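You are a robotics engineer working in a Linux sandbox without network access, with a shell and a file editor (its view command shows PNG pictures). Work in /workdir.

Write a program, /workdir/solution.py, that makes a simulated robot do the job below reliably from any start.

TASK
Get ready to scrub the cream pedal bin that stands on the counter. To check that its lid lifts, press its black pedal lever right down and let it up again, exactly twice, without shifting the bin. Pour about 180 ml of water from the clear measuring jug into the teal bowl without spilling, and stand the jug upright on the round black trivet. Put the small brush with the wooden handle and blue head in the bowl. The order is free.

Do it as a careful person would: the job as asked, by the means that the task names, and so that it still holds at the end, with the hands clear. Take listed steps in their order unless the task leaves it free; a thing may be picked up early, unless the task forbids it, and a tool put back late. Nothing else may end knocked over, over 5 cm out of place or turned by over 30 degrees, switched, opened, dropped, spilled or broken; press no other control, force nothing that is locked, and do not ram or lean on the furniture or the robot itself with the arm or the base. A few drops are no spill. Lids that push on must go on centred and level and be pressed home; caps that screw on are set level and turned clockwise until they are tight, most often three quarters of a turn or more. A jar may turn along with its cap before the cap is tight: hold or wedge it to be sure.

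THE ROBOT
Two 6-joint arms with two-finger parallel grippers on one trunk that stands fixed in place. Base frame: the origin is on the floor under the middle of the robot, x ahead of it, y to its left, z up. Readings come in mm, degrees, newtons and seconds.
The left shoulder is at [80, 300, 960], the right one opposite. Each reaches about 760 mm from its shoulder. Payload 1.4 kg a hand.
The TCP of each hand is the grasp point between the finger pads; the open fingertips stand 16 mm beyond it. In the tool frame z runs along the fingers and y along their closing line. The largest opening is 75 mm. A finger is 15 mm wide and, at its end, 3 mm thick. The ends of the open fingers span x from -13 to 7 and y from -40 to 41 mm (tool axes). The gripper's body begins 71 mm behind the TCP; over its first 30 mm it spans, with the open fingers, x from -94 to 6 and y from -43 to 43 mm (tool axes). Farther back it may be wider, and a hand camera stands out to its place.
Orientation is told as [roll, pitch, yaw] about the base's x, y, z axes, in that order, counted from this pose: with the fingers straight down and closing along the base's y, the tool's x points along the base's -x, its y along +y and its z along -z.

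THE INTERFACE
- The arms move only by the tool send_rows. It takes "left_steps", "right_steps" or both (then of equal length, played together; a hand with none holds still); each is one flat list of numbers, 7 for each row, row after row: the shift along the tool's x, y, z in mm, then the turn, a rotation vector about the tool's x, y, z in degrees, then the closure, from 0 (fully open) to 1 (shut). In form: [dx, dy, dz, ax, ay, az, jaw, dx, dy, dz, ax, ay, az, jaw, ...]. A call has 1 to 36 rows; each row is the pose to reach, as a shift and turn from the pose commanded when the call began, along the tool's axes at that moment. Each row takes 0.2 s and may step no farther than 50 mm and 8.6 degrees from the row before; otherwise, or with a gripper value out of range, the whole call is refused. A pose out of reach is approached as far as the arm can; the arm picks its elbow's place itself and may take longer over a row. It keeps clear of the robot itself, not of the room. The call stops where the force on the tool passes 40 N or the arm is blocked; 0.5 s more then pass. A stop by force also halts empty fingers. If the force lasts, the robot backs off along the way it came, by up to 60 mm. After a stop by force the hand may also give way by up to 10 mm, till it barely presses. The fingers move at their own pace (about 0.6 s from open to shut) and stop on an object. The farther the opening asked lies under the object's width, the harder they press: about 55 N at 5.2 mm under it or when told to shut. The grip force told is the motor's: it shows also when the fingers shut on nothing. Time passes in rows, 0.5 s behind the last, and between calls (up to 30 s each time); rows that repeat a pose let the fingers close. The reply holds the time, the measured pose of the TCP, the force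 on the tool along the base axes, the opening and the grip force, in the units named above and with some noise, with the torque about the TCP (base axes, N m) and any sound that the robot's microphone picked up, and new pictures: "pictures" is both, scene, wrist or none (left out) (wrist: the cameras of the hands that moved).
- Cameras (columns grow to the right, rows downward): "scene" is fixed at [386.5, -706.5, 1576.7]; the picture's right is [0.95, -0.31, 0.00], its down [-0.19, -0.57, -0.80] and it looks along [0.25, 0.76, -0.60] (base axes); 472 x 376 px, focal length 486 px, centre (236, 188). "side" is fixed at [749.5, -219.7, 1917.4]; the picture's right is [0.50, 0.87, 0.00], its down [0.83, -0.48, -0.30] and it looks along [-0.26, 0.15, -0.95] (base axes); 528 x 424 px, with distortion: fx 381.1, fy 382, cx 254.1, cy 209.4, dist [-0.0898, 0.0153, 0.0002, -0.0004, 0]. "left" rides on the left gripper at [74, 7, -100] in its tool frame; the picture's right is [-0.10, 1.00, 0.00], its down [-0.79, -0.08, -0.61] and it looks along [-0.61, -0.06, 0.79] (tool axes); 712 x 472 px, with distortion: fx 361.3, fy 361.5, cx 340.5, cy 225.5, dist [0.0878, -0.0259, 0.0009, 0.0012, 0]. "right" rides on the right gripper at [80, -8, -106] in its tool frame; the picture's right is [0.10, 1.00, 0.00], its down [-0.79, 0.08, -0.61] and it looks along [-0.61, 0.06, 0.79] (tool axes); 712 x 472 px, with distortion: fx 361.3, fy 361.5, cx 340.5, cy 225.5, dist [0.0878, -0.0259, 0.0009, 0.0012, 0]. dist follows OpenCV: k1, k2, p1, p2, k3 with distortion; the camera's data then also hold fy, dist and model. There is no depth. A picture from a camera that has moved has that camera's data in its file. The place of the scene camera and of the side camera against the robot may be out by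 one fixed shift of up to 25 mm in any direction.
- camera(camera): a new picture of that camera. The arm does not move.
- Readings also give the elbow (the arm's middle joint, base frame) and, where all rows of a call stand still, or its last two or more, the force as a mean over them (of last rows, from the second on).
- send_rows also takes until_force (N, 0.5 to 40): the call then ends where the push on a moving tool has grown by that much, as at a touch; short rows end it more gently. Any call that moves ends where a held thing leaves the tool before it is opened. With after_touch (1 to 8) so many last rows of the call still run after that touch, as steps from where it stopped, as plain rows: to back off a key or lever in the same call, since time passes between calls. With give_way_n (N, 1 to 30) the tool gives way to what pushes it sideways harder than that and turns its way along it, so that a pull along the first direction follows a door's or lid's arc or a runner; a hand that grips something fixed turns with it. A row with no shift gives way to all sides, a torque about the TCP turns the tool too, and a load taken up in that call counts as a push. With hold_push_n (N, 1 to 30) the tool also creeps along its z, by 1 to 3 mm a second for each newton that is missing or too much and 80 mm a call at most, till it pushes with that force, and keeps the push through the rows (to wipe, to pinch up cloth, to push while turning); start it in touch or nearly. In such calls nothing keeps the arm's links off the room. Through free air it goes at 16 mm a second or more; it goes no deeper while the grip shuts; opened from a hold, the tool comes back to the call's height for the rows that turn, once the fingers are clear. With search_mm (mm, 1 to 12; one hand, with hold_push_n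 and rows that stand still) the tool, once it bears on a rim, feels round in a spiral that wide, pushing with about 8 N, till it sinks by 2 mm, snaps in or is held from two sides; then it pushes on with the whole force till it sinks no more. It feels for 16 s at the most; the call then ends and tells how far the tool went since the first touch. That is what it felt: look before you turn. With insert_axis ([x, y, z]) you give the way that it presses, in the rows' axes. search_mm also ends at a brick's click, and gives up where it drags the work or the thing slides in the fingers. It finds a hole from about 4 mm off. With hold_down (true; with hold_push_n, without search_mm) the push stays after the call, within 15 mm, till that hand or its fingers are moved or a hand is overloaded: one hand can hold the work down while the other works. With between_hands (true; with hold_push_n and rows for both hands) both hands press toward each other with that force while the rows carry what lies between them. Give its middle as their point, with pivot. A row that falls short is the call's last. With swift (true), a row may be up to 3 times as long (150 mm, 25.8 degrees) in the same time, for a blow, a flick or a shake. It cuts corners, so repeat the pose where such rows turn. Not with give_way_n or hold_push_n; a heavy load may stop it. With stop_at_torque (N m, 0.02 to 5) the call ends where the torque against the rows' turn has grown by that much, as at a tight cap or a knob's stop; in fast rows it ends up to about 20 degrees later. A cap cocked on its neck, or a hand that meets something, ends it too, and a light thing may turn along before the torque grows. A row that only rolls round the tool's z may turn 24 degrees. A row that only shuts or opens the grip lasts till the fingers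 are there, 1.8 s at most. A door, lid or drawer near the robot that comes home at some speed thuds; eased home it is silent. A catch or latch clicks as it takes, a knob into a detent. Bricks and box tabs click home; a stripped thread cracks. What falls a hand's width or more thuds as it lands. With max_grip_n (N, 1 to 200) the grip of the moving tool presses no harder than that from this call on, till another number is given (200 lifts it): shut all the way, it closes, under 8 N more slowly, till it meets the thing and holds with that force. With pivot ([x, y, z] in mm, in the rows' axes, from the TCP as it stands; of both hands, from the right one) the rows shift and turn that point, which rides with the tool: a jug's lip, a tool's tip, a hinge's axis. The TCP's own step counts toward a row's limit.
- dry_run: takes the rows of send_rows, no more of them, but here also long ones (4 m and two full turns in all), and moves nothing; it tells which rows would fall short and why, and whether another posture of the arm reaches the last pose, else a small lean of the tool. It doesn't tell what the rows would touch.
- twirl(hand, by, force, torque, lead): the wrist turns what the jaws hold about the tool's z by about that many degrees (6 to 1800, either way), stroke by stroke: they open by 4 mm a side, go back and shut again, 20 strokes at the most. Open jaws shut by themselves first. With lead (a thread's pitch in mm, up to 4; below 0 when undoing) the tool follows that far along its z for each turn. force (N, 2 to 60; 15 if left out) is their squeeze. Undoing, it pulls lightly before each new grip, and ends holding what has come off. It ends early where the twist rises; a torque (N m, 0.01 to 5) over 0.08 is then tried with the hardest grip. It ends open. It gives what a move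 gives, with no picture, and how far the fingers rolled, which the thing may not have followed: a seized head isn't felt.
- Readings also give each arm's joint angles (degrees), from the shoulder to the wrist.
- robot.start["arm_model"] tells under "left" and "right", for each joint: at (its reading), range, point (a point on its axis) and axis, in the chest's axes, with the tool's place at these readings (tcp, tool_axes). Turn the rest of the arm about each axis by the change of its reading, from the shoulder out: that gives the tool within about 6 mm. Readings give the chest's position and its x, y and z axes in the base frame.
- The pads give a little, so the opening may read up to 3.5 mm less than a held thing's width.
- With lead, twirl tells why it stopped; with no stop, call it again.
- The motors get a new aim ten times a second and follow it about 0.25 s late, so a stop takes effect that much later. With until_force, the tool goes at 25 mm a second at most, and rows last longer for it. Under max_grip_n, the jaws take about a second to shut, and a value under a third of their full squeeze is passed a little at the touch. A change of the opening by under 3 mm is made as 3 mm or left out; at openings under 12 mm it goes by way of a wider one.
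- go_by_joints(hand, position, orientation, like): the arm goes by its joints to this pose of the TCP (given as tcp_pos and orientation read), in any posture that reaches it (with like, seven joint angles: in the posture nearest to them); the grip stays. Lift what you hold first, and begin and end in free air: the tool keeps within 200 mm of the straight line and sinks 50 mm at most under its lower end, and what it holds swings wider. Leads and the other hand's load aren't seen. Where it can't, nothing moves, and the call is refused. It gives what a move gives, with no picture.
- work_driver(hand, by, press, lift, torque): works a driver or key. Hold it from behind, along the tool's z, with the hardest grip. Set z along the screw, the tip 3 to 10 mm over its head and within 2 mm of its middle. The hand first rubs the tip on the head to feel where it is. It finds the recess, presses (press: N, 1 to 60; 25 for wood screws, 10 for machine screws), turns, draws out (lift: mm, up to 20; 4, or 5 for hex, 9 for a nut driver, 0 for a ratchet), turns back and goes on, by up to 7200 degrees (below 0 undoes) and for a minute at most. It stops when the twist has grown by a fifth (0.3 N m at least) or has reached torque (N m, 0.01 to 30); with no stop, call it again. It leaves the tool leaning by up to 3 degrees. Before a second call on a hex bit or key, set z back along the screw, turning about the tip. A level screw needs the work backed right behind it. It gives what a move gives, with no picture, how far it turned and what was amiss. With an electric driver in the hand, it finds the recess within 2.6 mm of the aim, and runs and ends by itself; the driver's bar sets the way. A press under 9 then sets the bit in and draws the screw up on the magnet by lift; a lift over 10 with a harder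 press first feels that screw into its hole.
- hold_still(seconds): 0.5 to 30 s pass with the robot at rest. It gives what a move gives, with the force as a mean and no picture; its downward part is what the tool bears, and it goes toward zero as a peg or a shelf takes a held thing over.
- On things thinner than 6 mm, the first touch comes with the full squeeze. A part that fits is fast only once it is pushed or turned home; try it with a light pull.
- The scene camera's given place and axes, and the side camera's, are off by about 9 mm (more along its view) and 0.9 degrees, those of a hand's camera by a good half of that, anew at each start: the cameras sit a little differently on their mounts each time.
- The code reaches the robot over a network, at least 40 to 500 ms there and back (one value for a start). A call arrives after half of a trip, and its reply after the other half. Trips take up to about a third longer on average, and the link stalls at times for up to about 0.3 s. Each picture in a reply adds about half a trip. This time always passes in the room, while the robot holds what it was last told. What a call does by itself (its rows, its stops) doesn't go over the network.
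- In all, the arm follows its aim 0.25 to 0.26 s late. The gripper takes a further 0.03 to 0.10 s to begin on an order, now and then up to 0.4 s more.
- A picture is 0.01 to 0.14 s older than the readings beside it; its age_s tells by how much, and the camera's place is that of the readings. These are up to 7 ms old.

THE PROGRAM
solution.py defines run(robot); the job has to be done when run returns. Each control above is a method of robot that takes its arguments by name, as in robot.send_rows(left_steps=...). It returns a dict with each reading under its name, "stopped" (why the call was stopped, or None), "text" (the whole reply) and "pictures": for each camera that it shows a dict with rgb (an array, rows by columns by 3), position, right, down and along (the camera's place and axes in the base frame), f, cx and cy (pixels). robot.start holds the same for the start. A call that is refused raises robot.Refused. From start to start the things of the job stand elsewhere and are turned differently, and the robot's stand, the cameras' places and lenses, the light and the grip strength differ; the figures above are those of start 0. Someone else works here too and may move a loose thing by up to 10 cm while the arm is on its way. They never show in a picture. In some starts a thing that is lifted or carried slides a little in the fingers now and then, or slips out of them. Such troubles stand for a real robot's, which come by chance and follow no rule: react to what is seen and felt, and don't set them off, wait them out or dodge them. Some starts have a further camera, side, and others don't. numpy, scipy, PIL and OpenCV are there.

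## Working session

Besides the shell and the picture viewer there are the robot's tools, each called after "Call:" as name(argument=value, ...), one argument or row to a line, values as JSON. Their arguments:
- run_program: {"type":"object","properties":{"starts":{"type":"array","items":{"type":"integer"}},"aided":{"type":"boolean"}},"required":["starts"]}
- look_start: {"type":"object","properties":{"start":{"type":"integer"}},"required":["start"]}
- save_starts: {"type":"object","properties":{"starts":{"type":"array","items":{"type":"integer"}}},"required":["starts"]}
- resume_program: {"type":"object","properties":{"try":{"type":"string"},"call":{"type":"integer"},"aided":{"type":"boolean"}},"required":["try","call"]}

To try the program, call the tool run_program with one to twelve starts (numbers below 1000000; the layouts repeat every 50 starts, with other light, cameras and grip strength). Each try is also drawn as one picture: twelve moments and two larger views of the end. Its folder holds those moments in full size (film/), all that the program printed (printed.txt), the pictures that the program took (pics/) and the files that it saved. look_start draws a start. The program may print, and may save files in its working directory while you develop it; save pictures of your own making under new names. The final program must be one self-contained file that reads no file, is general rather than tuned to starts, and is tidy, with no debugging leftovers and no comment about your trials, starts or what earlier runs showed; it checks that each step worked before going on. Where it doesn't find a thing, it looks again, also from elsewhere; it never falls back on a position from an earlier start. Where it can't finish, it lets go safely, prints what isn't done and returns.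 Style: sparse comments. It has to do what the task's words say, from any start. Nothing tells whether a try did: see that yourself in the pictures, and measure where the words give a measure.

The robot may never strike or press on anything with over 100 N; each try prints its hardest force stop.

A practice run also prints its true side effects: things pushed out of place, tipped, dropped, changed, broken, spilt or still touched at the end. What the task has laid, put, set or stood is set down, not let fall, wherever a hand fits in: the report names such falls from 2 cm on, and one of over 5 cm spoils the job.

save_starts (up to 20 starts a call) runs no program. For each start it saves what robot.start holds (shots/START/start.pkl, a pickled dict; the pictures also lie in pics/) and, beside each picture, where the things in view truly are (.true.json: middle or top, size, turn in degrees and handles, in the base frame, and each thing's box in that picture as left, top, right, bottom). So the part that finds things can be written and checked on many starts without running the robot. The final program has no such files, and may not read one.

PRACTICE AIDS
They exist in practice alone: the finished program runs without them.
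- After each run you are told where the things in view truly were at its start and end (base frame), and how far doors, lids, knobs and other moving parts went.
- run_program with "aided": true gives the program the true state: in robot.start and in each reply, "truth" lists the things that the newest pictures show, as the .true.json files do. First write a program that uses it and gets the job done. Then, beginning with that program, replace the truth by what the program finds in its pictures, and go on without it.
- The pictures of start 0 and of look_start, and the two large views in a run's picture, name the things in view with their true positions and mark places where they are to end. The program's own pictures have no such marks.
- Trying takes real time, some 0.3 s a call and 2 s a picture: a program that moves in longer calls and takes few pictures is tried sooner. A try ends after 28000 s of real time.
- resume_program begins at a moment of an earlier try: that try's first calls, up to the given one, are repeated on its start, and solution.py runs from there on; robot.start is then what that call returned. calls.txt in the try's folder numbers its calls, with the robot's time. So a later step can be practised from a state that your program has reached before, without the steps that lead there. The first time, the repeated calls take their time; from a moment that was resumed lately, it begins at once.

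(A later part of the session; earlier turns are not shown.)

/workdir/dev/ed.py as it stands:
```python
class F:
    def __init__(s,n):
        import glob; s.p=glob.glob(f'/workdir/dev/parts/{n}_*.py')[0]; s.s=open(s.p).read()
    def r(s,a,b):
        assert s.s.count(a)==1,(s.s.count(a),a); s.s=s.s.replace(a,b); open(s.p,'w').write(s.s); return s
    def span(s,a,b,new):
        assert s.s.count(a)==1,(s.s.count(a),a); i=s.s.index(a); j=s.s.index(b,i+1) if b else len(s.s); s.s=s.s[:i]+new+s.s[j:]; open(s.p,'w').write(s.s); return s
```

```bash
cd /workdir; cat dev/parts/3_arm.py dev/parts/4_scene.py
```

```text
# -------------------------------------------------------------------- arms

OPEN = 75.0
JOINT_DOUBT = vec(0.6, 0.6, 0.6, 2.0, 2.0, 4.0)
BASE_DOUBT = vec(4, 4, 2)
PLAY = vec(0.2, 0.12, 0.12, 0.2, 0.2, 0.3)

# Balls (x, y, z, radius) that cover a shut finger and the rest of the hand, in the tool frame.
FINGER_BALLS = np.array([(0, 1, 11, 6), (-5, 0, -4, 11), (-14, 0, -24, 18), (-11, 7, -54, 20), (-40, 6, -50, 20),
                         (-72, 6, -58, 20)], float)
HAND_BALLS = np.array([(-22, 16, -88, 29), (-22, -16, -88, 29), (-66, 16, -88, 29), (-66, -16, -88, 29),
                       (-44, 0, -128, 38), (-44, 0, -166, 40), (-96, 0, -166, 38),
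                       (86, 0, -116, 16), (55, 0, -125, 18), (20, 0, -130, 20)], float)
FINGERTIP = vec(5.5, 0, 16.3)


class Arm:
    """One arm, steered by its true joint angles: its sag and friction are allowed for."""

    def __init__(self, robot, hand):
        self.robot, self.hand = robot, hand
        self.side = 1 if hand == "left" else -1
        self.base, self.offset = BASES[hand], np.zeros(6)
        self.trim, self.sense = np.zeros(6), np.zeros(6)
        self.opening, self.rest = OPEN, COUNTER
        self.held = self.hold = self.first_hold = self.release = self.blank = None
        self.way_out = []
        self.read(robot.start)
        self.sent, self.aim = self.reading, self.q
        self.mount = self.given_mount = inv(self.reading) @ View(robot.start["pictures"][hand]).T

    def read(self, reply):
        self.reading = read_pose(reply, self.hand)
        self.width = reply[self.hand + "_width"]

    @property
    def joints(self):
        motors = inverse(BASES[self.hand], self.reading)
        return motors + droop(motors)

    @property
    def q(self):
        return self.joints + self.offset

    @property
    def T(self):
        return forward(self.base, self.q)

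    @property
    def goal(self):
        return forward(self.base, self.aim)

    def solve(self, T):
        return inverse(self.base, T)

    def balls(self, q, opening=None):
        _, upper, fore, wrist, _, _, T = links(self.base, q)
        finger = FINGER_BALLS + vec(0, (self.width if opening is None else opening) / 2, 0, 0)
        parts = [(T, finger), (T, finger * vec(1, -1, 1, 1)), (T, HAND_BALLS), (wrist, balls(grid(0, 0, (0, 40)), 42)),
                 (fore, balls(grid(-30, 0, (10, 70, 130, 190)), 50)), (upper, balls(grid(0, 0, (140, 200)), 40))]
        if self.held:
            parts.append((T @ self.hold, self.held.skin))
        return np.concatenate([carry_balls(*part) for part in parts], -2)

    def orders(self, q, push=0.0):
        """The joint angles to ask for in order to stand at q, with the held thing or pushing down."""
        def load(T):
            if not self.held:
                return np.multiply.outer(push, Z), carry(T, FINGERTIP)
            newtons, at = self.held.weight(T @ self.hold)
            aloft = np.clip(((T @ self.hold)[..., 2:3, 3] - self.rest) / 8, 0, 1)
            return -newtons * aloft * Z, at

        return q - self.offset - droop(q) - give(self.base, q, load)

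    def play(self, way, push=0.0):
        """Go through these joint angles, a row each."""
        leads = []
        for q in way:
            self.sense = np.clip(self.sense + (q - self.aim) / 0.4, -1, 1)
            self.trim = self.trim * np.exp(-abs(q - self.aim).max() / 25)
            self.aim = q
            leads.append(self.trim + FRICTION * self.sense)
        poses = list(forward(BASES[self.hand], self.orders(way, push) + leads))
        poses = through([self.sent] + poses + poses[-1:], 48, 8.3)
        for part in np.array_split(poses, -(-len(poses) // 36)):
            steps = inv(self.sent) @ part
            rows = np.c_[steps[:, :3, 3], turn_of(steps), np.full(len(part), 1 - self.opening / OPEN)]
            reply = self.robot.send_rows(**{self.hand + "_steps": rows.ravel().tolist()})
            self.read(reply)
            self.sent = part[-1]
            if reply["stopped"]:
                self.resume()
                raise Trouble(reply["stopped"])
        if self.held and self.width < self.held.widths[0]:
            raise Trouble(f"the {self.held.name} slipped from the fingers")

    def resume(self):
        """A stop leaves the ordered pose unknown, so order one outright."""
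        self.sent, self.aim, self.trim = self.reading, self.q, np.zeros(6)
        if self.held and self.width >= self.held.widths[0]:
            self.sent = forward(BASES[self.hand], self.orders(self.q))
        angles = Rotation.from_matrix((self.sent @ turned(Y, 180.0))[:3, :3]).as_euler("xyz", degrees=True)
        try:
            self.read(self.robot.go_by_joints(hand=self.hand, position=self.sent[:3, 3].tolist(), orientation=angles.tolist()))
        except self.robot.Refused as e:
            note("REFUSED", e)
            self.sent = self.reading

    def stay(self, rows=1):
        self.play(np.tile(self.aim, (rows, 1)))

    def move(self, *poses, mm=25, degrees=5):
        """Go along straight lines."""
        way = self.solve(through([self.goal, *poses], mm, degrees))
        if joint_room(way[-1]) < -8:
            raise Trouble(f"the {self.hand} arm cannot reach far enough")
        self.play(way)

    def settle(self, mm=2.0, degrees=0.7):
        """Trim the orders until the arm stands where it is aimed."""
        for _ in range(7):
            miss = inv(self.goal) @ self.T
            if norm(miss[:3, 3]) < mm and norm(turn_of(miss)) < degrees:
                break
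            lead = FRICTION * self.sense + 0.8 * (self.aim - self.q)
            self.sense = np.clip(lead / FRICTION, -1, 1)
            self.trim = np.clip(self.trim + lead - FRICTION * self.sense, -2.5, 2.5)
            self.stay()

    def grip(self, opening):
        self.opening = opening
        self.stay(5)

    def back_out(self):
        way, self.way_out = self.way_out, []
        if way:
            self.move(*way, mm=9)

    def picture(self):
        view = View(self.robot.camera(camera=self.hand)["pictures"][self.hand])
        self.reading = view.T @ inv(self.given_mount)
        view.arm, view.joints, view.width = self, self.joints, self.width
        return view

    def adopt(self, view):
        """Give a picture of this arm its true mount, and leave the hand out of it."""
        view.T = forward(self.base, view.joints + self.offset) @ self.mount
        view.hide(PALM, self.mount)
        for side in (1, -1):
            view.hide((FINGER + view.width / 2 * Y) * vec(1, side, 1), self.mount)


def apartness(a, b):
    return norm(a.eye - b.eye) + 400 * norm(a.T[:3, 2] - b.T[:3, 2]) + 1e3 * (norm(a.eye - b.eye) < 12)


def calibrate(arms, views):
    """Find the errors of the arms' readings, and the views' true poses, from spots that the views share."""
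    which = np.array([arms.index(view.arm) for view in views])
    joints, mounts = np.array([v.joints for v in views]), np.array([v.arm.mount for v in views])
    bases = np.array([BASES[arm.hand] for arm in arms])
    apart = np.array([[apartness(a, b) for a in views] for b in views])
    ties = Ties(views, sorted({(min(a, b), max(a, b)) for a in range(len(views)) for b in np.argsort(apart[a])[:5]}))
    if len(ties.rays) < 100:
        raise Trouble("the hands' cameras show too little to steer by")

    def cameras(x):
        errors, play = x[:18].reshape(2, 9)[which], x[18:].reshape(-1, 6)
        return forward(bases[which] + errors[:, 6:], joints + errors[:, :6] + play) @ mounts

    sigma = np.r_[np.tile(np.r_[JOINT_DOUBT, BASE_DOUBT], 2), np.tile(PLAY, len(views))]
    x = robust_fit(lambda x: ties.errors(cameras(x)), 0 * sigma, sigma, (60, 20, 6, 2, 1))
    for scales in ((20, 5, 2, 1), (2, 1, 1)):
        ties.find_counter(cameras(x))
        x = robust_fit(lambda x: ties.errors(cameras(x)), x, sigma, scales)
    for arm, base, errors in zip(arms, bases, x[:18].reshape(2, 9)):
        arm.aim = arm.aim + errors[:6] - arm.offset
        arm.offset, arm.base = errors[:6], base + errors[6:]
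    for view, T in zip(views, cameras(x)):
        view.T = T
    note("calibrate", x[:9], x[9:18], len(ties.rays), ties.on_counter.sum())


def relocate(view, known):
    """Correct the pose of a new view, and its arm's offsets, by the known views; tell whether that worked."""
    arm = view.arm
    near = sorted(known, key=lambda other: apartness(view, other))[:5]
    ties = Ties([view] + near, [(0, k + 1) for k in range(len(near))])
    if len(ties.rays) < 50:
        note("relocate: few", len(ties.rays))
        return False

    def cameras(x):
        return np.array([forward(arm.base, view.joints + arm.offset + x) @ arm.mount] + [other.T for other in near])

    x = robust_fit(lambda x: ties.errors(cameras(x)), np.zeros(6), 1.5 * PLAY, (10, 4, 2, 1, 1))
    ties.find_counter(cameras(x), 3)
    x = robust_fit(lambda x: ties.errors(cameras(x)), x, 1.5 * PLAY, (2, 1, 1))
    note("relocate", arm.hand, x, len(ties.rays), ties.on_counter.sum(), np.median(abs(ties.errors(cameras(x)))), (cameras(x)[0] - view.T)[:3, 3])
    if np.median(abs(ties.errors(cameras(x)))) > 0.8 or abs(x / PLAY).max() > 8:
        return False
    view.T = cameras(x)[0]
    arm.offset = arm.offset + 0.7 * x
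    return True


# --------------------------------------------------- looking and moving about

# Place, yaw, lean and roll of the left hand, short of the counter; the right hand mirrors them.
SURVEY = (((290, 300, 1100), 0, 25, 0), ((280, 330, 1050), -20, 36, 15), ((280, 190, 1140), -8, 33, -15),
          ((290, 90, 1080), 18, 36, 0), ((280, 0, 1080), -15, 31, -20))
PARKED = vec(35, -20, 80, 85, 0, 0)
WORKTOP = grid(np.arange(300, 860, 9), np.arange(-520, 560, 9))


def outside(centres, solids):
    """How far points lie from the nearest of the upright cylinders (x, y, radius, top)."""
    if not len(solids):
        return np.full(centres.shape[:-1], 1e3)
    x, y, z = np.moveaxis(centres[..., None].astype(np.float32), -2, 0)
    at_x, at_y, radius, top = np.array(solids, np.float32).T
    beside, above = np.hypot(x - at_x, y - at_y) - radius, z - top
    return np.where((beside > 0) & (above > 0), np.hypot(beside, above), np.maximum(beside, above)).min(-1)


def gaps(mine, theirs):
    """How far each of the balls mine lies from the nearest of theirs."""
    between_centres = cdist(mine.reshape(-1, 4)[:, :3], theirs[:, :3]) - theirs[:, 3]
    return between_centres.min(1).reshape(mine.shape[:-1]) - mine[..., 3]


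class Scene:
    """The arms, and what is known of the things around them."""

    def __init__(self, robot):
        self.robot = robot
        self.arms = [Arm(robot, hand) for hand in BASES]
        self.things = self.bin, self.bowl, self.trivet, self.brush, self.jug = Bin(), Bowl(), Trivet(), Brush(), Jug()
        self.known = []
        self.random = np.random.default_rng(0)

    def other(self, arm):
        return self.arms[arm is self.arms[0]]

    def solids(self, skip=()):
        skip = [*skip] + [arm.held for arm in self.arms]
        return [(*top[:2], radius, top[2]) for thing in self.things if thing.T is not None and thing not in skip
                for x, y, radius, height in thing.solids for top in [carry(thing.T, (x, y, height))]]

    def bulk(self, arm):
        """Balls that cover an arm as it stands, with what it holds."""
        cover = arm.balls(arm.q)
        if arm.held is self.jug:
            cover = np.r_[cover[cover[:, 3] > 1], carry_balls(arm.T @ arm.hold, balls(grid(0, 0, (30, 72, 115)), 66))]
        return cover

    def room(self, cover, skip=(), floor=COUNTER):
        """The least gap between each set of balls and the counter or the things on it."""
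        return (np.minimum(outside(cover[..., :3], self.solids(skip)), cover[..., 2] - floor) - cover[..., 3]).min(-1)

    def clearance(self, arm, q, floor=COUNTER):
        cover = arm.balls(q)
        return np.minimum(self.room(cover, floor=floor), gaps(cover, self.bulk(self.other(arm))).min(-1) - 10)

    def route(self, arm, goal):
        """A clear way to the joint angles goal, or None; a held thing goes along straight lines."""
        def way_by(stops, pace):
            if arm.held:
                return arm.solve(through(list(forward(arm.base, np.array(stops))), 12 * pace, 3 * pace))
            return np.concatenate([np.linspace(a, b, int(abs((b - a) * vec(1.4, 1.4, 1.2, 1, 1, 1)).max() / 6 / pace) + 2)[1:]
                                   for a, b in zip(stops, stops[1:])])

        ends = np.array([arm.aim, goal])
        end_places, end_room = forward(arm.base, ends)[:, :3, 3], self.clearance(arm, ends)

        def clear(way):
            from_ends = cdist(forward(arm.base, way)[:, :3, 3], end_places)
            wanted = np.minimum((end_room - 4 + 0.1 * from_ends).min(1), 18 if arm.held else 25)
            return joint_room(way).min() > min(0, joint_room(ends).min()) - 2 and (self.clearance(arm, way) > wanted).all()

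        def joins(a, b):
            return clear(way_by([a, b], 3)) and clear(way_by([a, b], 0.7))

        # Branches grow from both ends, mostly upward and back, until two of them join.
        trees = [[[end]] for end in ends]
        for trial in range(600):
            tree, others = trees[trial % 2], trees[1 - trial % 2]
            if trial:
                branch = tree[self.random.integers(len(tree))]
                onward = [branch[-1], *way_by([branch[-1], others[0][0]], 1)]
                near = forward(arm.base, onward[int(self.random.random() ** 2 * len(onward))])
                via = arm.solve(pose(self.random.normal((-15, 0, 25), 35) * self.random.uniform(0.3, 1.6)) @ near)
                via = via if arm.held else via.clip(LOWEST, HIGHEST)
                if joint_room(via) < 0 or not joins(branch[-1], via):
                    continue
                tree.append(branch + [via])
            for other in (others[0], min(others, key=lambda other: norm(other[-1] - tree[-1][-1]))):
                if joins(tree[-1][-1], other[-1]):
                    note("route", arm.hand, trial, end_room, len(tree[-1] + other))
                    return way_by((tree[-1] + other[::-1])[::-1 if trial % 2 else 1], 1)
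        return None

    def travel(self, arm, goal):
        self.make_way(arm, goal)
        way = self.route(arm, goal)
        if way is None and self.park(self.other(arm)):
            way = self.route(arm, goal)
        if way is None:
            raise Trouble(f"the {arm.hand} arm finds no clear way")
        arm.play(way)

    def park(self, arm):
        way = None if arm.held else self.route(arm, PARKED * vec(arm.side, 1, 1, 1, 1, 1))
        if way is not None:
            arm.play(way)
        return way is not None

    def make_way(self, arm, way):
        if gaps(arm.balls(way), self.bulk(self.other(arm))).min() < 35:
            self.park(self.other(arm))

    def look(self, arm, anchored=True):
        """A new view from where the arm stands, anchored to the earlier ones if wanted."""
        view = arm.picture()
        arm.adopt(view)
        other = self.other(arm)
        for *centre, radius in other.balls(other.q):
            if radius > 6 and carry(inv(view.T), centre)[2] > radius:
                view.hide(centre + radius * unit(grid(*[(-1, 0, 1)] * 3)))
        if anchored and relocate(view, self.known):
            self.known.append(view)
        return view

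    def look_at(self, thing, T, earlier=(), keep_off=None):
        """Take a free hand to a good new view of a thing that is thought to have the pose T."""
        marks, (distance, elevation) = carry(T, thing.marks), thing.vantage
        yaw, down, far, raised = grid(np.arange(-90, 91, 10), np.arange(14, 50, 7), (0.9, 1.1, 1.35, 1.7, 2.1), (-6, 6, 17)).T
        eyes = marks.mean(0) - distance * far[:, None] * vec(cos(down) * cos(yaw), cos(down) * sin(yaw), -sin(down))
        merit = -0.6 * abs(np.log(far)) - abs(down - elevation) / 70
        for view in earlier:
            merit -= 0.7 * np.exp(-(norm(eyes - view.eye, axis=1) / 110) ** 2)
        options = []
        for arm in (arm for arm in self.arms if not arm.held):
            poses = tool(0 * eyes, yaw, 52.4 - down + raised)
            poses[:, :3, 3] = eyes - (poses @ arm.mount)[:, :3, 3]
            q = arm.solve(poses)
            able = np.flatnonzero(joint_room(q) > 2)
            able = able[self.clearance(arm, q[able], COUNTER + 35) > 32]
            if keep_off is not None and len(able):
                able = able[gaps(arm.balls(q[able], OPEN), keep_off).min(1) > 36]
            if not len(able):
                continue
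            sights = marks + np.linspace(0.03, 0.8, 10)[:, None, None, None] * (eyes[able, None] - marks)
            clear = np.minimum(outside(sights, self.solids([thing])), gaps(balls(sights, 0), self.bulk(self.other(arm)))) > 0
            shown = clear.all(0) * sample(arm.blank.free, arm.blank.project(marks, poses[able] @ arm.mount))
            total = merit[able] + 1.5 * shown.mean(1) - abs(q[able] - arm.aim).max(1) / 500
            options.append((total.max(), arm, q[able[total.argmax()]], shown[total.argmax()].mean(), able[total.argmax()]))
        if not options:
            raise Trouble(f"no hand can look at the {thing.name}")
        _, arm, goal, shown, k = max(options, key=lambda option: option[0])
        note("look_at", thing.name, arm.hand, shown, yaw[k], down[k], far[k], raised[k])
        if abs(goal - arm.aim).max() > 2:
            arm.opening = OPEN
            self.travel(arm, goal)
        return self.look(arm)

    def survey(self):
        """Raise the hands, calibrate them on views of the counter and find the things roughly."""
        rounds = {arm: [tool(place * vec(1, arm.side, 1), yaw * arm.side, lean, roll * arm.side)
                        for place, yaw, lean, roll in SURVEY] for arm in self.arms}
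        for arm, poses in rounds.items():
            arm.move(pose((-10, 0, max(0, COUNTER + 55 - arm.T[2, 3]))) @ arm.T, poses[0])
        self.known = []
        for arm, poses in rounds.items():
            views = []
            for T in poses:
                arm.move(T)
                views.append(arm.picture())
            arm.move(poses[0])
            arm.mount, arm.blank = fit_mount(arm.hand, views, arm.given_mount), views[0]
            for view in views:
                arm.adopt(view)
            self.known += views
        calibrate(self.arms, self.known)
        for thing in self.things:
            T, score = thing.search(self.known, WORKTOP)
            note("survey", thing.name, T, score)
            thing.T = T if score > thing.enough else None
        for thing in self.things:
            if thing.T is None:
                with suppress(Trouble):
                    self.find(thing)

    def find(self, thing, z=COUNTER):
        """Look where a thing is now: first where it was, then ever more widely and from elsewhere."""
        views, around = [], standing(550, 0) if thing.T is None else thing.T
        for attempt in range(5):
            aside = pose(self.random.normal(0, 45 * max(0, attempt - 1), 3) * vec(0.5, 1, 0))
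            for _ in range(2):
                views.append(self.look_at(thing, aside @ around, views))
            near = norm(WORKTOP - around[:2, 3], axis=1) < (150 if attempt < 2 and thing.T is not None else 2000)
            T, score = thing.search(views[-4:], WORKTOP[near], z)
            note("find", thing.name, T, score, thing.evidence(views[-4:], T, 0.7))
            if score > thing.enough:
                moved = norm((T - around)[:3, 3]) > 15
                thing.T, thing.views, around = T, views[-4:], T
                if not moved or attempt == 4:
                    return
        raise Trouble(f"the {thing.name} is not to be seen")

    def confirm(self, thing, view):
        """Check in a new view that a thing has stayed put; gives its pose by that view."""
        T, score = thing.refine([view], thing.T)
        shift = thing.shift(T, thing.T)
        note("confirm", thing.name, T, score, shift, thing.evidence([view], T, 0.7))
        if score > 0.8 * thing.enough and shift < 18:
            return T
        T, score = thing.search([view], WORKTOP[norm(WORKTOP - thing.place[:2], axis=1) < 130], thing.place[2])
        if score > thing.enough:
            thing.T = T
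        raise Trouble(f"the {thing.name} is no longer where it was")
```

```bash
cd /workdir; cat dev/parts/5_job.py; cat dev/build.sh; cat dev/n.sh; cat ed.py
```

```text
# ----------------------------------------------------------------- the job

PEDAL_TRAVEL = 26.0
READY = 42.0  # a tilt of the jug at which nothing flows yet


def slide(change):
    """The part of a change in the tool frame that shut fingers allow."""
    return pose(change[:3, 3] * (1 - Y), turn_of(change) * Y)


class Job(Scene):
    def __init__(self, robot):
        super().__init__(robot)
        self.presses, self.poured = 0, 0.0

    def ease(self, arm, poses, skip=(), opening=None, floor=COUNTER):
        """How comfortably the hand passes through each row of poses; below zero it cannot."""
        q = arm.solve(poses)
        return np.minimum(2 * joint_room(q), self.room(arm.balls(q, opening), skip, floor)).min(-1)

    def holder(self, thing):
        return next((arm for arm in self.arms if arm.held is thing), None)

    def approach(self, arm, thing, stations):
        """Go through poses given in a thing's frame, checking at each that it is still there."""
        self.make_way(arm, arm.solve(thing.T @ stations))
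        self.travel(arm, arm.solve(thing.T @ stations[0]))
        for station in stations:
            arm.move(thing.T @ station, mm=12)
            arm.settle()
            arm.way_out.insert(0, arm.goal)
            view = self.look(arm)
            seen = self.confirm(thing, view)
            thing.views = thing.views[-1:] + [view] if thing.shift(seen, thing.T) < 6 else [view]
            thing.T = thing.refine(thing.views, seen)[0]
            note("approach", thing.name, thing.T)

    def take(self, arm, thing, stations, opening):
        """Grip a thing at the last of the stations."""
        arm.opening = OPEN
        self.approach(arm, thing, stations[:-1])
        arm.grip(opening)
        arm.move(pose(6 * Z) @ thing.T @ stations[-1], mm=6)
        arm.settle()
        arm.move(thing.T @ stations[-1], mm=1.5)
        arm.grip(0)
        note("gripped", thing.name, arm.width, inv(thing.T) @ arm.T)
        if not thing.widths[0] < arm.width < thing.widths[1]:
            arm.grip(opening)
            raise Trouble(f"the fingers missed the {thing.name}")
        arm.hold = arm.first_hold = slide(inv(arm.T) @ thing.T @ stations[-1]) @ inv(stations[-1]) @ thing.seat(stations[-1])
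        arm.held, arm.rest = thing, (arm.goal @ arm.hold)[2, 3]
        arm.way_out, arm.release = [], (opening, inv(stations[-1]) @ stations[-2::-1])

    def check_hold(self, arm):
        """See how the held thing lies in the fingers; tell whether it has slid."""
        thing, view = arm.held, self.look(arm, False)
        T, score = thing.in_hand(view, arm.T, [arm.first_hold, arm.hold])
        hold = slide(inv(arm.T) @ T @ inv(arm.first_hold)) @ arm.first_hold
        slid = score > 1.05 * thing.enough and thing.shift(hold, arm.hold) > 5
        note("hold", thing.name, T, score, slid, (hold @ inv(arm.first_hold))[:3, 3], turn_of(hold @ inv(arm.first_hold))[1], arm.width)
        if slid:
            arm.hold = hold
        return slid

    def bring(self, arm, T):
        """Carry the held thing to the pose T."""
        arm.settle(4, 2)
        self.travel(arm, arm.solve(T @ inv(arm.hold)))
        if self.check_hold(arm):
            arm.move(T @ inv(arm.hold), mm=8)
        arm.settle()

    def put(self, arm, T):
        """Lower the held thing to the pose T and let go of it."""
        hand, (opening, way_out) = T @ inv(arm.hold), arm.release
        arm.rest, way_out = T[2, 3], pose((hand - arm.goal)[:3, 3]) @ arm.goal @ way_out
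        arm.move(pose(15 * Z) @ hand, mm=5, degrees=2)
        arm.settle()
        arm.move(pose(-2 * Z) @ hand, mm=1.2)
        note("put", arm.held.name, T, arm.T @ arm.hold); self.look(arm, False)
        arm.held.T, arm.held, arm.way_out = T, None, list(way_out)
        arm.grip(arm.width + 8)
        arm.grip(opening)
        arm.back_out()

    def try_pedal(self):
        self.find(self.bin)
        touch = tool(Bin.PEDAL, 0, 55) @ pose(-FINGERTIP)
        stations = pose([(-55, 0, 55), (-3, 0, 18)]) @ touch
        arm = max(self.arms, key=lambda arm: joint_room(arm.solve(self.bin.T @ touch)))
        arm.opening = 0
        self.approach(arm, self.bin, stations)
        while self.presses < 2:
            self.press(arm, self.bin.T @ touch)
        arm.back_out()

    def press(self, arm, touch):
        """Bear the pedal right down, harder if need be, then ease it up."""
        now = np.zeros(2)

        def bear(*stages):
            """Go through stages of (depth, newtons, rows) in one call; tell the depth reached."""
            nonlocal now
            rows = []
            for *stage, count in stages:
                rows, now = rows + list(np.linspace(now, stage, count + 1)[1:]), stage
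            depths, newtons = np.transpose(rows)
            arm.play(arm.solve(pose(vec(0, 0, -depths)) @ touch), newtons)
            note("bear", now, carry(arm.T, FINGERTIP) - carry(touch, FINGERTIP), pedal(arm))
            return (carry(touch, FINGERTIP) - carry(arm.T, FINGERTIP))[2]

        arm.move(pose(8 * Z) @ touch, mm=6)
        arm.settle()
        top = depth = bear((0, 0, 3), (1, 4, 4))
        if abs(top) > 9:
            raise Trouble("the pedal is not where it was seen")
        bottom = top + PEDAL_TRAVEL
        self.presses += 1
        for newtons in (21, 25, 29):
            depth = bear((depth + 3, 13, 5), (bottom + 6, newtons, 15), (bottom + 6, newtons, 4), (bottom, 4, 8))
            if depth > bottom - 1:
                break
        bear((bottom - 2, 0, 3), (top, 0, 24), (top - 12, 0, 4))
        if depth < bottom - 6:
            self.presses -= 1
            raise Trouble("the pedal did not go down")

    def pouring(self, spot, tilts):
        """The poses of the jug as it tips toward a spot, which is a pose taken from the bowl's place."""
        back = np.interp(tilts, (0, 45, 60, 90), (95, 25, 14, 10))
        height = np.interp(tilts, (0, 30, 45, 60, 70, 80, 95), (185, 155, 129, 106, 94, 87, 85))
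        return pose(self.bowl.place) @ spot[..., None, :, :] @ pose(vec(-back, 0, height), vec(0, tilts, 0)) @ pose(-Jug.LIP)

    def pouring_spot(self, arm, hold):
        """The best spot to pour toward and its ease; it lies short of the middle of a far bowl."""
        yaw, short = grid(np.arange(-180, 180, 10), (0, 12, 22, 30)).T
        spots = pose(short[:, None] * unit((arm.base - self.bowl.place) * vec(1, 1, 0)), vec(0, 0, yaw))
        poses = self.pouring(spots, np.arange(0, 91, 15))
        ease = np.minimum(self.ease(arm, poses @ inv(hold), [self.jug, self.bowl], 10, 0),
                          self.room(carry_balls(poses, Jug.skin), [self.jug, self.bowl, self.trivet, self.brush], 0).min(-1))
        best = (np.minimum(ease, 10 + 0.2 * ease) - 0.4 * short).argmax()
        return spots[best], ease[best]

    def take_jug(self):
        jug = self.jug
        self.find(jug)
        if jug.ml is None:
            jug.ml = jug.water({*self.known, *jug.views})
        if jug.ml is None:
            raise Trouble("the water in the jug is not to be seen")
        options = []
        for arm in self.arms:
            for side in (1, -1):
                stations = tool(vec(-96, -side * vec(119, 64, 9), (121, 86, 81)), 90 * side, 68)
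                ease = min(self.ease(arm, jug.T @ stations, [jug], 40) + 10, self.pouring_spot(arm, inv(stations[-1]))[1])
                options.append((ease, arm, stations))
        note("take_jug", [o[0] for o in options])
        ease, arm, stations = max(options, key=lambda option: option[0])
        if ease < 0:
            raise Trouble("the jug's handle is out of reach")
        self.take(arm, jug, stations, 40)
        arm.move(pose(10 * Z) @ arm.goal, mm=1.2)
        arm.move(pose(30 * Z - 15 * unit((jug.place - arm.base) * vec(1, 1, 0))) @ arm.goal, mm=5)
        self.check_hold(arm)
        return arm

    def pour(self):
        """Pour in portions that are measured by the jug's tilt, while the free hand watches the bowl."""
        jug, bowl = self.jug, self.bowl
        self.find(bowl)
        if self.poured and not self.read_bowl(bowl.views):
            self.poured = min(self.poured, 50)
        if self.poured > POUR_ML - 8:
            return
        arm = self.holder(jug) or self.take_jug()
        spot, ease = self.pouring_spot(arm, arm.hold)
        note("pour", spot, ease)
        if ease < 0:
            raise Trouble("the bowl is out of reach")

        def tip(to, step):
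            now = tilt_of(arm.goal @ arm.hold)
            arm.move(*self.pouring(spot, np.linspace(now, to, int(abs(to - now) / step) + 2)) @ inv(arm.hold), mm=12)

        def tilt_keeping(ml):
            return np.interp(ml, KEPT[::-1], TILTS[::-1])

        sweep = arm.balls(arm.solve(self.pouring(spot, np.arange(0, 91, 15)) @ inv(arm.hold))).reshape(-1, 4)
        self.confirm(bowl, self.look_at(bowl, bowl.T, keep_off=sweep))
        self.bring(arm, self.pouring(spot, [0])[0])
        ready = min(READY, tilt_keeping(jug.ml) - 12)
        arm.way_out = list(self.pouring(spot, np.linspace(ready, 0, 12)) @ inv(arm.hold))
        tip(ready, 3)
        arm.settle()
        bowl.T = self.confirm(bowl, self.look_at(bowl, bowl.T, keep_off=sweep))
        for _ in range(6):
            missing = POUR_ML - self.poured
            if missing < 8:
                return arm.back_out()
            self.check_hold(arm)
            tip(tilt_keeping(jug.ml) - 4, 2)
            tip(tilt_keeping(jug.ml - (missing if missing < 80 else missing - 50)) + 0.3, 0.4)
            arm.stay(20)
            portion = max(0, jug.ml - np.interp(tilt_of(arm.T @ arm.hold), TILTS, KEPT))
            self.poured, jug.ml = self.poured + portion, jug.ml - portion
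            note("tilt", "jug", arm.T @ arm.hold, arm.goal @ arm.hold, self.poured, jug.ml); self.look(arm, False); note("tilt", "jug")
            tip(ready, 2)
            arm.stay(10)
            view = self.look(self.other(arm))
            self.confirm(bowl, view)
            if not self.read_bowl([view]):
                raise Trouble("no water shows in the bowl")
        raise Trouble(f"only {self.poured:.0f} ml came out")

    def read_bowl(self, views):
        """Correct the amount poured by the bowl's level; the jug's tilt tells small differences better."""
        level = self.bowl.water(views)
        if level:
            self.poured += (level - self.poured) * np.interp(abs(level - self.poured), (25, 45), (0.2, 1))
        note("poured", self.poured)
        return level

    def stand_jug(self):
        jug, trivet = self.jug, self.trivet
        arm = self.holder(jug) or self.take_jug()
        if trivet.T is None:
            self.find(trivet)
        x, y, yaw = grid((-10, 0, 10), (-10, 0, 10), np.arange(-180, 180, 10)).T
        goals = standing(x, y, yaw, Trivet.TOP)
        poses = pose([trivet.place * vec(1, 1, 0) + lift * Z for lift in (0, 35)]) @ goals[:, None]
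        hands = np.concatenate([poses @ inv(arm.hold), poses[:, :1] @ inv(arm.hold) @ arm.release[1]], 1)
        merit = np.minimum(self.ease(arm, hands, [trivet, self.brush], floor=0), 30) - 0.3 * np.hypot(x, y)
        merit -= 0.03 * abs(wrap(yaw - heading((arm.T @ arm.hold)[:, 0])))
        if self.brush.T is not None:
            fist = balls(carry(self.brush.T, grid((-200, -135), 0, (50, 100, 150))), 50)
            merit += 0.5 * np.minimum(gaps(carry_balls(poses[:, 0], Jug.skin), fist).min(1), 40)
        goal = goals[merit.argmax()]
        note("stand", goal, merit.max())
        self.bring(arm, poses[merit.argmax(), 1])
        expected = trivet.place
        self.find(trivet)
        if norm(trivet.place - expected) > 18:
            raise Trouble("the trivet is no longer where it was")
        self.check_hold(arm)
        self.put(arm, pose(trivet.place * vec(1, 1, 0)) @ goal)
        self.find(jug, z=Trivet.TOP)
        note("left in jug", jug.water(jug.views), jug.ml)
        if norm((jug.place - trivet.place)[:2]) > 35:
            raise Trouble("the jug is not on the trivet's middle")

    def laying(self, yaw):
        """The brush level over the bowl, then with its tip low on the far side and its handle on the rim."""
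        over_bowl = standing(*self.bowl.place[:2], np.asarray(yaw)[..., None])
        return over_bowl @ pose([(50, 0, 96), (47, 0, 24)], [(0, 0, 0), (0, 19.3, 0)]) @ pose(-Brush.TIP)

    def laying_yaw(self, arm, hold):
        """The best heading for the brush in the bowl, and its ease."""
        yaws = np.arange(-180, 180, 10)
        ease = self.ease(arm, self.laying(yaws) @ inv(hold), [self.brush, self.bowl], 40, 0)
        return yaws[ease.argmax()], ease.max()

    def take_brush(self):
        brush = self.brush
        self.find(brush)
        options = []
        for arm in self.arms:
            for along, yaw, lean in grid((-150, -135, -115, -90), (0, 180), np.arange(10, 56, 5)):
                grasp = tool((along, 0, 0), yaw, lean) @ pose(-FINGERTIP)
                stations = pose(grid(0, 0, (35, 15, 0))) @ grasp @ pose(grid(0, 0, (-45, -15, 0)))
                ease = min(self.ease(arm, brush.T @ stations, [brush], 45, 0), self.laying_yaw(arm, inv(grasp))[1])
                options.append((min(ease, 22) - 0.15 * lean - 0.1 * abs(along + 130), ease, arm, stations, (along, yaw, lean)))
        _, ease, arm, stations, dbg = max(options, key=lambda option: option[0])
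        note("take_brush", arm.hand, ease, dbg)
        if ease < -4:
            raise Trouble("the brush is out of reach")
        self.take(arm, brush, stations, 45)

        # The head may lie under the bowl's rim, so it swings out as it rises.
        x, y, swing = grid((-30, -15, 0, 15, 30), (-30, -15, 0, 15, 30), (-14, -7, 0, 7, 14)).T[..., None]
        share, pivot = vec(0.3, 0.7, 1, 1), arm.goal[:3, 3]
        hands = pose(pivot + vec(x * share, y * share, (10, 25, 50, 85)), vec(0, 0, swing * share)) @ pose(-pivot) @ arm.goal
        from_bowl = self.bowl.gaps(carry_balls(hands @ arm.hold, Brush.skin)).min((1, 2))
        merit = np.minimum(np.minimum(self.ease(arm, hands, [self.bowl], floor=0), from_bowl), 14)
        arm.move(*hands[(merit - 0.03 * norm(np.c_[x, y, swing], axis=1)).argmax()], mm=6, degrees=2)
        note("lift", merit.max())
        self.check_hold(arm)
        return arm

    def brush_in_bowl(self):
        brush, views = self.brush, []
        for _ in range(2):
            views.append(self.look_at(brush, brush.T, views))
        turn, out, aside = grid(np.arange(-24, 25, 4), np.arange(32, 66, 4), np.arange(-15, 16, 5)).T
        height = np.interp(out, Bowl.RADII, Bowl.HEIGHTS) + 5
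        trials = (standing(*self.bowl.place[:2], heading(brush.T[:, 0]) + turn)
                  @ pose(vec(out, aside, height), vec(0, heading(vec(out + 77, 67 - height)), 0)) @ pose(-Brush.TIP))
        T, score = brush.refine(views, trials[brush.evidence(views, trials, 3.0).mean(1).argmax()], vec(2, 2, 2, 2, 1, 1))
        note("in bowl", "brush", T, score, brush.evidence(views, T, 0.7), carry(T, Brush.TIP) - self.bowl.place)
        brush.T = T
        return score > brush.enough and norm(brush.place - self.bowl.place - 30 * Z) < 55

    def lay_brush(self):
        brush, bowl = self.brush, self.bowl
        self.find(bowl)
        note('final level', bowl.water(bowl.views))
        arm = self.holder(brush) or self.take_brush()
        yaw, ease = self.laying_yaw(arm, arm.hold)
        note("lay", yaw, ease)
        if ease < -4:
            raise Trouble("the bowl is out of reach")
        self.bring(arm, self.laying(yaw)[0])
        bowl.T = self.confirm(bowl, self.look(arm))
        self.put(arm, self.laying(yaw)[1])
        if not self.brush_in_bowl():
            raise Trouble("the brush has not stayed in the bowl")

    def recover(self):
        """After a trouble: forget what has slipped away, and get the hands into free air."""
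        for arm in self.arms:
            with suppress(Trouble):
                arm.stay(3)
            if arm.held and arm.width < arm.held.widths[0]:
                thing, (opening, way_out) = arm.held, arm.release
                T = arm.T @ arm.hold
                thing.T = standing(*T[:2, 3], heading(T[:, 0]))
                arm.held, arm.opening, arm.aim, arm.way_out = None, opening, arm.q, list(arm.T @ way_out)
            with suppress(Trouble):
                arm.back_out()

    def finish(self):
        for arm in self.arms:
            if arm.held:
                self.bring(arm, pose(30 * Z) @ arm.held.T)
                self.put(arm, arm.held.T)
        for arm in self.arms:
            self.park(arm)

    def attempt(self, step, name):
        for _ in range(4):
            try:
                note("STEP", name)
                step()
                return True
            except (Trouble, self.robot.Refused) as trouble:
                reason = trouble
                note("TROUBLE", trouble)
                self.recover()
        print(f"Not done: {name} ({reason})")
        return False


def run(robot):
    job = Job(robot)
    if job.attempt(job.survey, "any of the job"):
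        job.attempt(job.try_pedal, "pressing the pedal twice")
        job.attempt(job.pour, "pouring 180 ml into the bowl")
        job.attempt(job.stand_jug, "standing the jug on the trivet")
        job.attempt(job.lay_brush, "putting the brush in the bowl")
    job.attempt(job.finish, "clearing the hands")
cd /workdir/dev; cat parts/*.py $1 fmt.py spy.py > ../solution.py; python -c "import sys; sys.path.insert(0,'..'); sys.dont_write_bytecode=True; import solution"
# n.sh run [extra grep -v patterns]
r=$1; shift; p="relocate|route|look_at|survey|calibrate|approach"; for x in "$@"; do p="$p|$x"; done
grep -vE "$p" /workdir/runs/$r/notes.txt | cut -c1-160cat: ed.py: No such file or directory
```

```bash
cd /workdir; ls; ls dev runs; cat dev/ed.py; cat dev/spy.py dev/fmt.py; cat dev/lib.py; cat dev/lg.py; sed -n 160,195p dev/parts/1_view.py
```

```text
dev
pics
runs
shots
solution.py
start0
view
dev:
ba.py
ba_004_start0.pkl
ba_004_start2.pkl
ba_004_start5.pkl
ba_004_start8.pkl
base.py
build.sh
cal_004_start0.pkl
cal_004_start2.pkl
cal_004_start5.pkl
cal_004_start8.pkl
cal_008_0.pkl
cal_008_2.pkl
cal_008_24.pkl
cal_008_26.pkl
cal_008_27.pkl
cal_008_8.pkl
dump.py
e1.py
e2.py
e3.py
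e4.py
e5.py
e6.py
e7.py
e8.py
ed.py
fmt.py
kin.py
lg.py
lib.py
m1.txt
m2.txt
mock.py
mont.py
mp.py
n.sh
p.py
parts
parts_014
spy.py
summ.py
t1.py
t10.py
t11.py
t12.py
t13.py
t14.py
t15.py
t16.py
t17.py
t18.py
t19.py
t2.py
t20.py
t21.py
t22.py
t23.py
t24.py
t25.py
t26.py
t27.py
t28.py
t29.py
t3.py
t30.py
t31.py
t32.py
t33.py
t4.py
t5.py
t6.py
t7.py
t8.py
t9.py
ties.pkl
vis.py

runs:
003_start0
004_start0
004_start2
004_start5
004_start8
005_start0
006_start0
007_start0
008_start0
008_start2
008_start24
008_start26
008_start27
008_start8
009_start2
010_start2
011_start2
012_start1
013_start0
013_start8
014_start0
014_start8
015_start8
016_start8
017_start8
018_start8
019_start17
019_start24
019_start26
019_start5
class F:
    def __init__(s,n):
        import glob; s.p=glob.glob(f'/workdir/dev/parts/{n}_*.py')[0]; s.s=open(s.p).read()
    def r(s,a,b):
        assert s.s.count(a)==1,(s.s.count(a),a); s.s=s.s.replace(a,b); open(s.p,'w').write(s.s); return s
    def span(s,a,b,new):
        assert s.s.count(a)==1,(s.s.count(a),a); i=s.s.index(a); j=s.s.index(b,i+1) if b else len(s.s); s.s=s.s[:i]+new+s.s[j:]; open(s.p,'w').write(s.s); return s


# ---- dev only
import pickle, time, traceback
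VIEWS = []; LOG = []; TAG = ['']
NAMES = {'jug': 'measuring jug', 'bowl': 'teal bowl', 'brush': 'pastry brush', 'trivet': 'trivet', 'bin': 'pedal bin'}
def true_of(name):
    for x in (LOG[-1][2].get('truth') or []) if LOG else []:
        if x['name'] == NAMES[name] and 'centre' in x:
            c, yaw = np.array(x['centre']), x['yaw']
            if name == 'jug' and x['tilt'] < 10: yaw = wrap(yaw + 180); c = c + vec(16.5 * cos(yaw), 16.5 * sin(yaw), -72)
            if name == 'brush': c = c + 74 * vec(cos(yaw) * cos(x['tilt']), sin(yaw) * cos(x['tilt']), -sin(x['tilt'])) - 5.5 * Z
            return 'TRUE<%.0f %.0f %.0f y%.0f t%.0f>' % (*c, yaw, x['tilt'])
    return ''
def note(*a):
    if a[0] == 'STEP': TAG[0] = a[1].split()[0]
    t = true_of(a[1]) if len(a) > 1 and isinstance(a[1], str) and a[1] in NAMES and a[0] not in ('look_at', 'water') else ''
    with open('notes.txt', 'a') as f: print('%d/%d' % (len(LOG), len(VIEWS) - 1), *map(fmt, a), t, file=f)
def pedal(arm):
    return [x.get('now') for x in LOG[-1][2].get('truth') or [] if x['name'] == 'pedal']
_picture = Arm.picture
def _pic(self):
    v = _picture(self); v.tag = TAG[0]; v.n = len(LOG); v.truth = LOG[-1][2].get('truth'); v.hold = self.hold; v.mount = self.mount; VIEWS.append(v); return v
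Arm.picture = _pic
_play = Arm.play
def _pl(self, way, push=0.0):
    try: _play(self, way, push)
    finally: LOG[-1][1].update(hand=self.hand, aim=self.aim, q=self.q, trim=self.trim, sense=self.sense, base=self.base, held=self.held and self.held.name, hold=self.hold)
Arm.play = _pl
class Spy:
    def __init__(s, robot): s.r = robot; s.start = robot.start; s.Refused = robot.Refused
    def __getattr__(s, n):
        def f(**kw):
            r = getattr(s.r, n)(**kw); LOG.append((n, {k: v for k, v in kw.items() if 'steps' not in k}, {k: v for k, v in r.items() if k != 'pictures'}))
            if r.get('sound'): note('SOUND', r['sound'])
            if r.get('stopped'): note('STOPPED', r['stopped'])
            return r
        return f
_run = run
def run(robot):
    t = time.process_time()
    try: _run(Spy(robot))
    finally:
        pickle.dump(([dict({k: x for k, x in v.__dict__.items() if k not in ('arm', 'blurred', 'edges', 'features', 'free', 'tints', 'redness')}, hand=v.arm.hand, free=v.free > 0) for v in VIEWS], LOG), open('views.pkl', 'wb'))
        note('cpu', round(time.process_time() - t), 'time', LOG[-1][2].get('t'))


def fmt(a):
    if isinstance(a, np.ndarray) and a.shape == (4, 4):
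        return '<%.1f %.1f %.1f y%.1f t%.1f>' % (*a[:3, 3], heading(a[:, 0]), tilt_of(a))
    if isinstance(a, (np.ndarray, list, tuple)) and np.ndim(a):
        return '[' + ' '.join(fmt(x) for x in a) + ']'
    if isinstance(a, (float, np.floating, np.ndarray)):
        return ('%.2f' if abs(a) < 1 else '%.1f') % a
    return str(a)
import glob,pickle,sys,time
for _f in sorted(glob.glob('/workdir/dev/parts/*.py')): exec(compile(open(_f).read(),_f,'exec'))
from mont import mont
exec(open('/workdir/dev/fmt.py').read())
QUIET=[False]
def note(*a):
    if not QUIET[0]: print(*map(fmt,a))
np.set_printoptions(precision=1,suppress=True,linewidth=200)
def load(run,tags=None):
    out=[]
    for tag,r,c in pickle.load(open(f'/workdir/runs/{run}/log.pkl','rb')):
        if 'left_tcp_pos' in r: last=r
        for n,p in r['pictures'].items():
            if n in('left','right') and (tags is None or tag in tags) and tag!='start':
                v=View(p); v.hand=n; v.tag=tag; v.truth={x['name']:x for x in r.get('truth',[]) if 'centre' in x}; out.append(v)
                v.joints=inverse(BASES[n],read_pose(last,n)); v.mount=inv(read_pose(last,n))@v.T; v.width=last[n+'_width']
    return out
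def hide_hand(v):
    for s in(1,-1): v.hide((FINGER+v.width/2*Y)*vec(1,s,1),v.mount)
    v.hide(PALM,v.mount)
def cal(n):
    V=load(f'004_start{n}',['move']); C=pickle.load(open(f'/workdir/dev/cal_004_start{n}.pkl','rb'))[1]; M=pickle.load(open('/workdir/dev/ties.pkl','rb'))[n][3]
    for v,c,m in zip(V,C,M): v.T=c; v.mount=m; hide_hand(v)
    return V
def start_truth(n):
    import json
    t={}
    for c in('scene','side'):
        for x in json.load(open(f'/workdir/shots/{n%50}/pics/000_{c}.true.json'))['things']:
            t[x['name']]=dict(x,centre=x.get('centre',x.get('top')))
    j=t['measuring jug']; az=wrap(j['yaw']+180)
    return dict(jug=np.r_[np.array(j['centre'][:2])+16.5*vec(cos(az),sin(az)),az],bowl=np.array(t['teal bowl']['centre'][:2]),trivet=np.r_[t['trivet']['centre'][:2],t['trivet']['yaw']],brush=np.r_[t['pastry brush']['centre'][:2],t['pastry brush']['yaw']],bin=np.array(t['pedal']['centre'][:2])+[150,0])
def rect(v,P):
    uv=np.clip(v.project(P),-9,9999).astype(np.float32); return cv2.remap(v.rgb[...,::-1].copy(),uv[...,0],uv[...,1],cv2.INTER_CUBIC)
def dots(im,uv,col=(0,255,255),k=1):
    for u in np.clip(((uv.reshape(-1,2)+.5)*k-.5),-5000,5000): cv2.circle(im,(int(u[0]*16),int(u[1]*16)),12,col,-1,cv2.LINE_AA,4)
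def crop(v,pts,w=620,h=410,draw=True,pad=12,gamma=0.75,extra=None):
    uv=v.project(pts.reshape(-1,3)); lo=np.clip(uv.min(0)-pad,0,[690,450]); hi=np.clip(uv.max(0)+pad,lo+20,[711,471]); k=min(w/(hi-lo)[0],h/(hi-lo)[1]); c=(lo+hi)/2
    A=np.array([[-k,0,w/2+k*c[0]],[0,-k,h/2+k*c[1]]]); im=cv2.warpAffine((255*(v.rgb[...,::-1]/255)**gamma).astype(np.uint8),A,(w,h),flags=cv2.INTER_CUBIC)
    if draw: dots(im,uv@A[:,:2].T+A[:,2])
    if extra is not None: dots(im,v.project(extra.reshape(-1,3))@A[:,:2].T+A[:,2],(0,0,255))
    return im
def plane(v,o,a,b,ra,rb,k=4,tick=10,gamma=.75):
    A,B=np.meshgrid(np.arange(*ra,1/k),np.arange(rb[1],rb[0],-1/k)); im=rect(v,o+A[...,None]*a+B[...,None]*b); im=(255*(im/255)**gamma).astype(np.uint8)
    for x in range(ra[0],ra[1],tick):
        for y in range(rb[0],rb[1],tick): cv2.circle(im,(int((x-ra[0])*k),int((rb[1]-y)*k)),2 if x%50==0 and y%50==0 else 1,(0,0,255) if x==0 or y==0 else (0,255,255),-1)
    return im
def save(ims,cols=3,w=620,h=410,name='a'): cv2.imwrite(f'/workdir/view/{name}.png',mont(ims,cols,w,h))
def views(run):
    D,L=pickle.load(open(f'/workdir/runs/{run}/views.pkl','rb')); out=[]
    for d in D:
        v=View.__new__(View); v.__dict__.update(d); v.free=v.free.astype(np.float32); v.blurred={}; out.append(v)
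    return out,L
View.shows=lambda s,p:sample(s.free,s.project(p))
from lib import *
V,L=views(sys.argv[1]); a,b=map(int,sys.argv[2:4])
for i in range(a-1,b):
    n,k,r=L[i]
    if 'aim' in k:
        h=k['hand']; print(i+1,h[0],'t%.0f'%r['t'],'aim',fmt(k['aim']),'lag',fmt(k['aim']-k['q']),'trim',fmt(k['trim']),'d',fmt((forward(k['base'],k['q'])-forward(k['base'],k['aim']))[:3,3]),r['stopped'] or '')
    else: print(i+1,n,k,*[(x['name'],x['centre']) for x in r.get('truth',[]) if x['name'] in sys.argv[4:]])
        T = cameras[self.views.T]
        return (*unit(np.einsum("knij,nkj->kni", T[..., :3, :3], self.rays)), *T[..., :3, 3])

    def errors(self, cameras):
        """In about pixels: how far the rays pass each other, and how far they meet off the counter."""
        a, b, eye_a, eye_b = self.sights(cameras)
        normal_a, normal_b = np.cross(eye_b - eye_a, a), np.cross(eye_b - eye_a, b)
        passing = (normal_a * b).sum(1) / np.sqrt((normal_a ** 2 + normal_b ** 2).sum(1) + 1)
        spot = eye_a + a * ((COUNTER - eye_a[:, 2]) / np.minimum(a[:, 2], -0.01))[:, None]
        height = (np.cross(unit(spot - eye_b), b) * unit(normal_b)).sum(1)
        return 500 * np.r_[passing, 0.7 * height[self.on_counter]]

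    def find_counter(self, cameras, doubt=24):
        """Mark the spots that lie in one nearly level plane at about the counter's height."""
        a, b, eye_a, eye_b = self.sights(cameras)
        normal = np.cross(b, np.cross(a, b))
        depth = ((eye_b - eye_a) * normal).sum(1) / ((a * normal).sum(1) + 1e-9)
        x, y, z = (eye_a + a * depth[:, None]).T
        slack = 0.7 + abs(depth * a[:, 2]) / (500 * norm(normal, axis=1) + 1)

        def within(plane):
            height, along, across = plane.T[..., None]
            return (abs(z - height - along * (x - np.median(x)) - across * (y - np.median(y))) < slack) & (a[:, 2] < -0.12)

        planes = grid(*(np.arange(-n, n + 1) for n in (doubt, doubt // 2, doubt // 4))) / vec(1, 400, 400) + COUNTER * X
        self.on_counter = within(peaks(lambda plane: within(plane).mean(1), planes, 1, 1)[0])


def fit_mount(hand, views, mount):
    """The camera's true pose on the hand, from the outline of the open fingers."""
    side = 1 if hand == "right" else -1
    outline = (lines(*map(line, HAND_OUTLINE)) * vec(1, side, 1))[::side]
    mean = np.log(np.mean([view.rgb for view in views], (0, 3)) + 15).astype(np.float32)

    def contrast(x, image, reach):
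        here, ahead = (views[0].project(points, mount @ pose(x[:, :3], x[:, 3:])) for points in outline)
```

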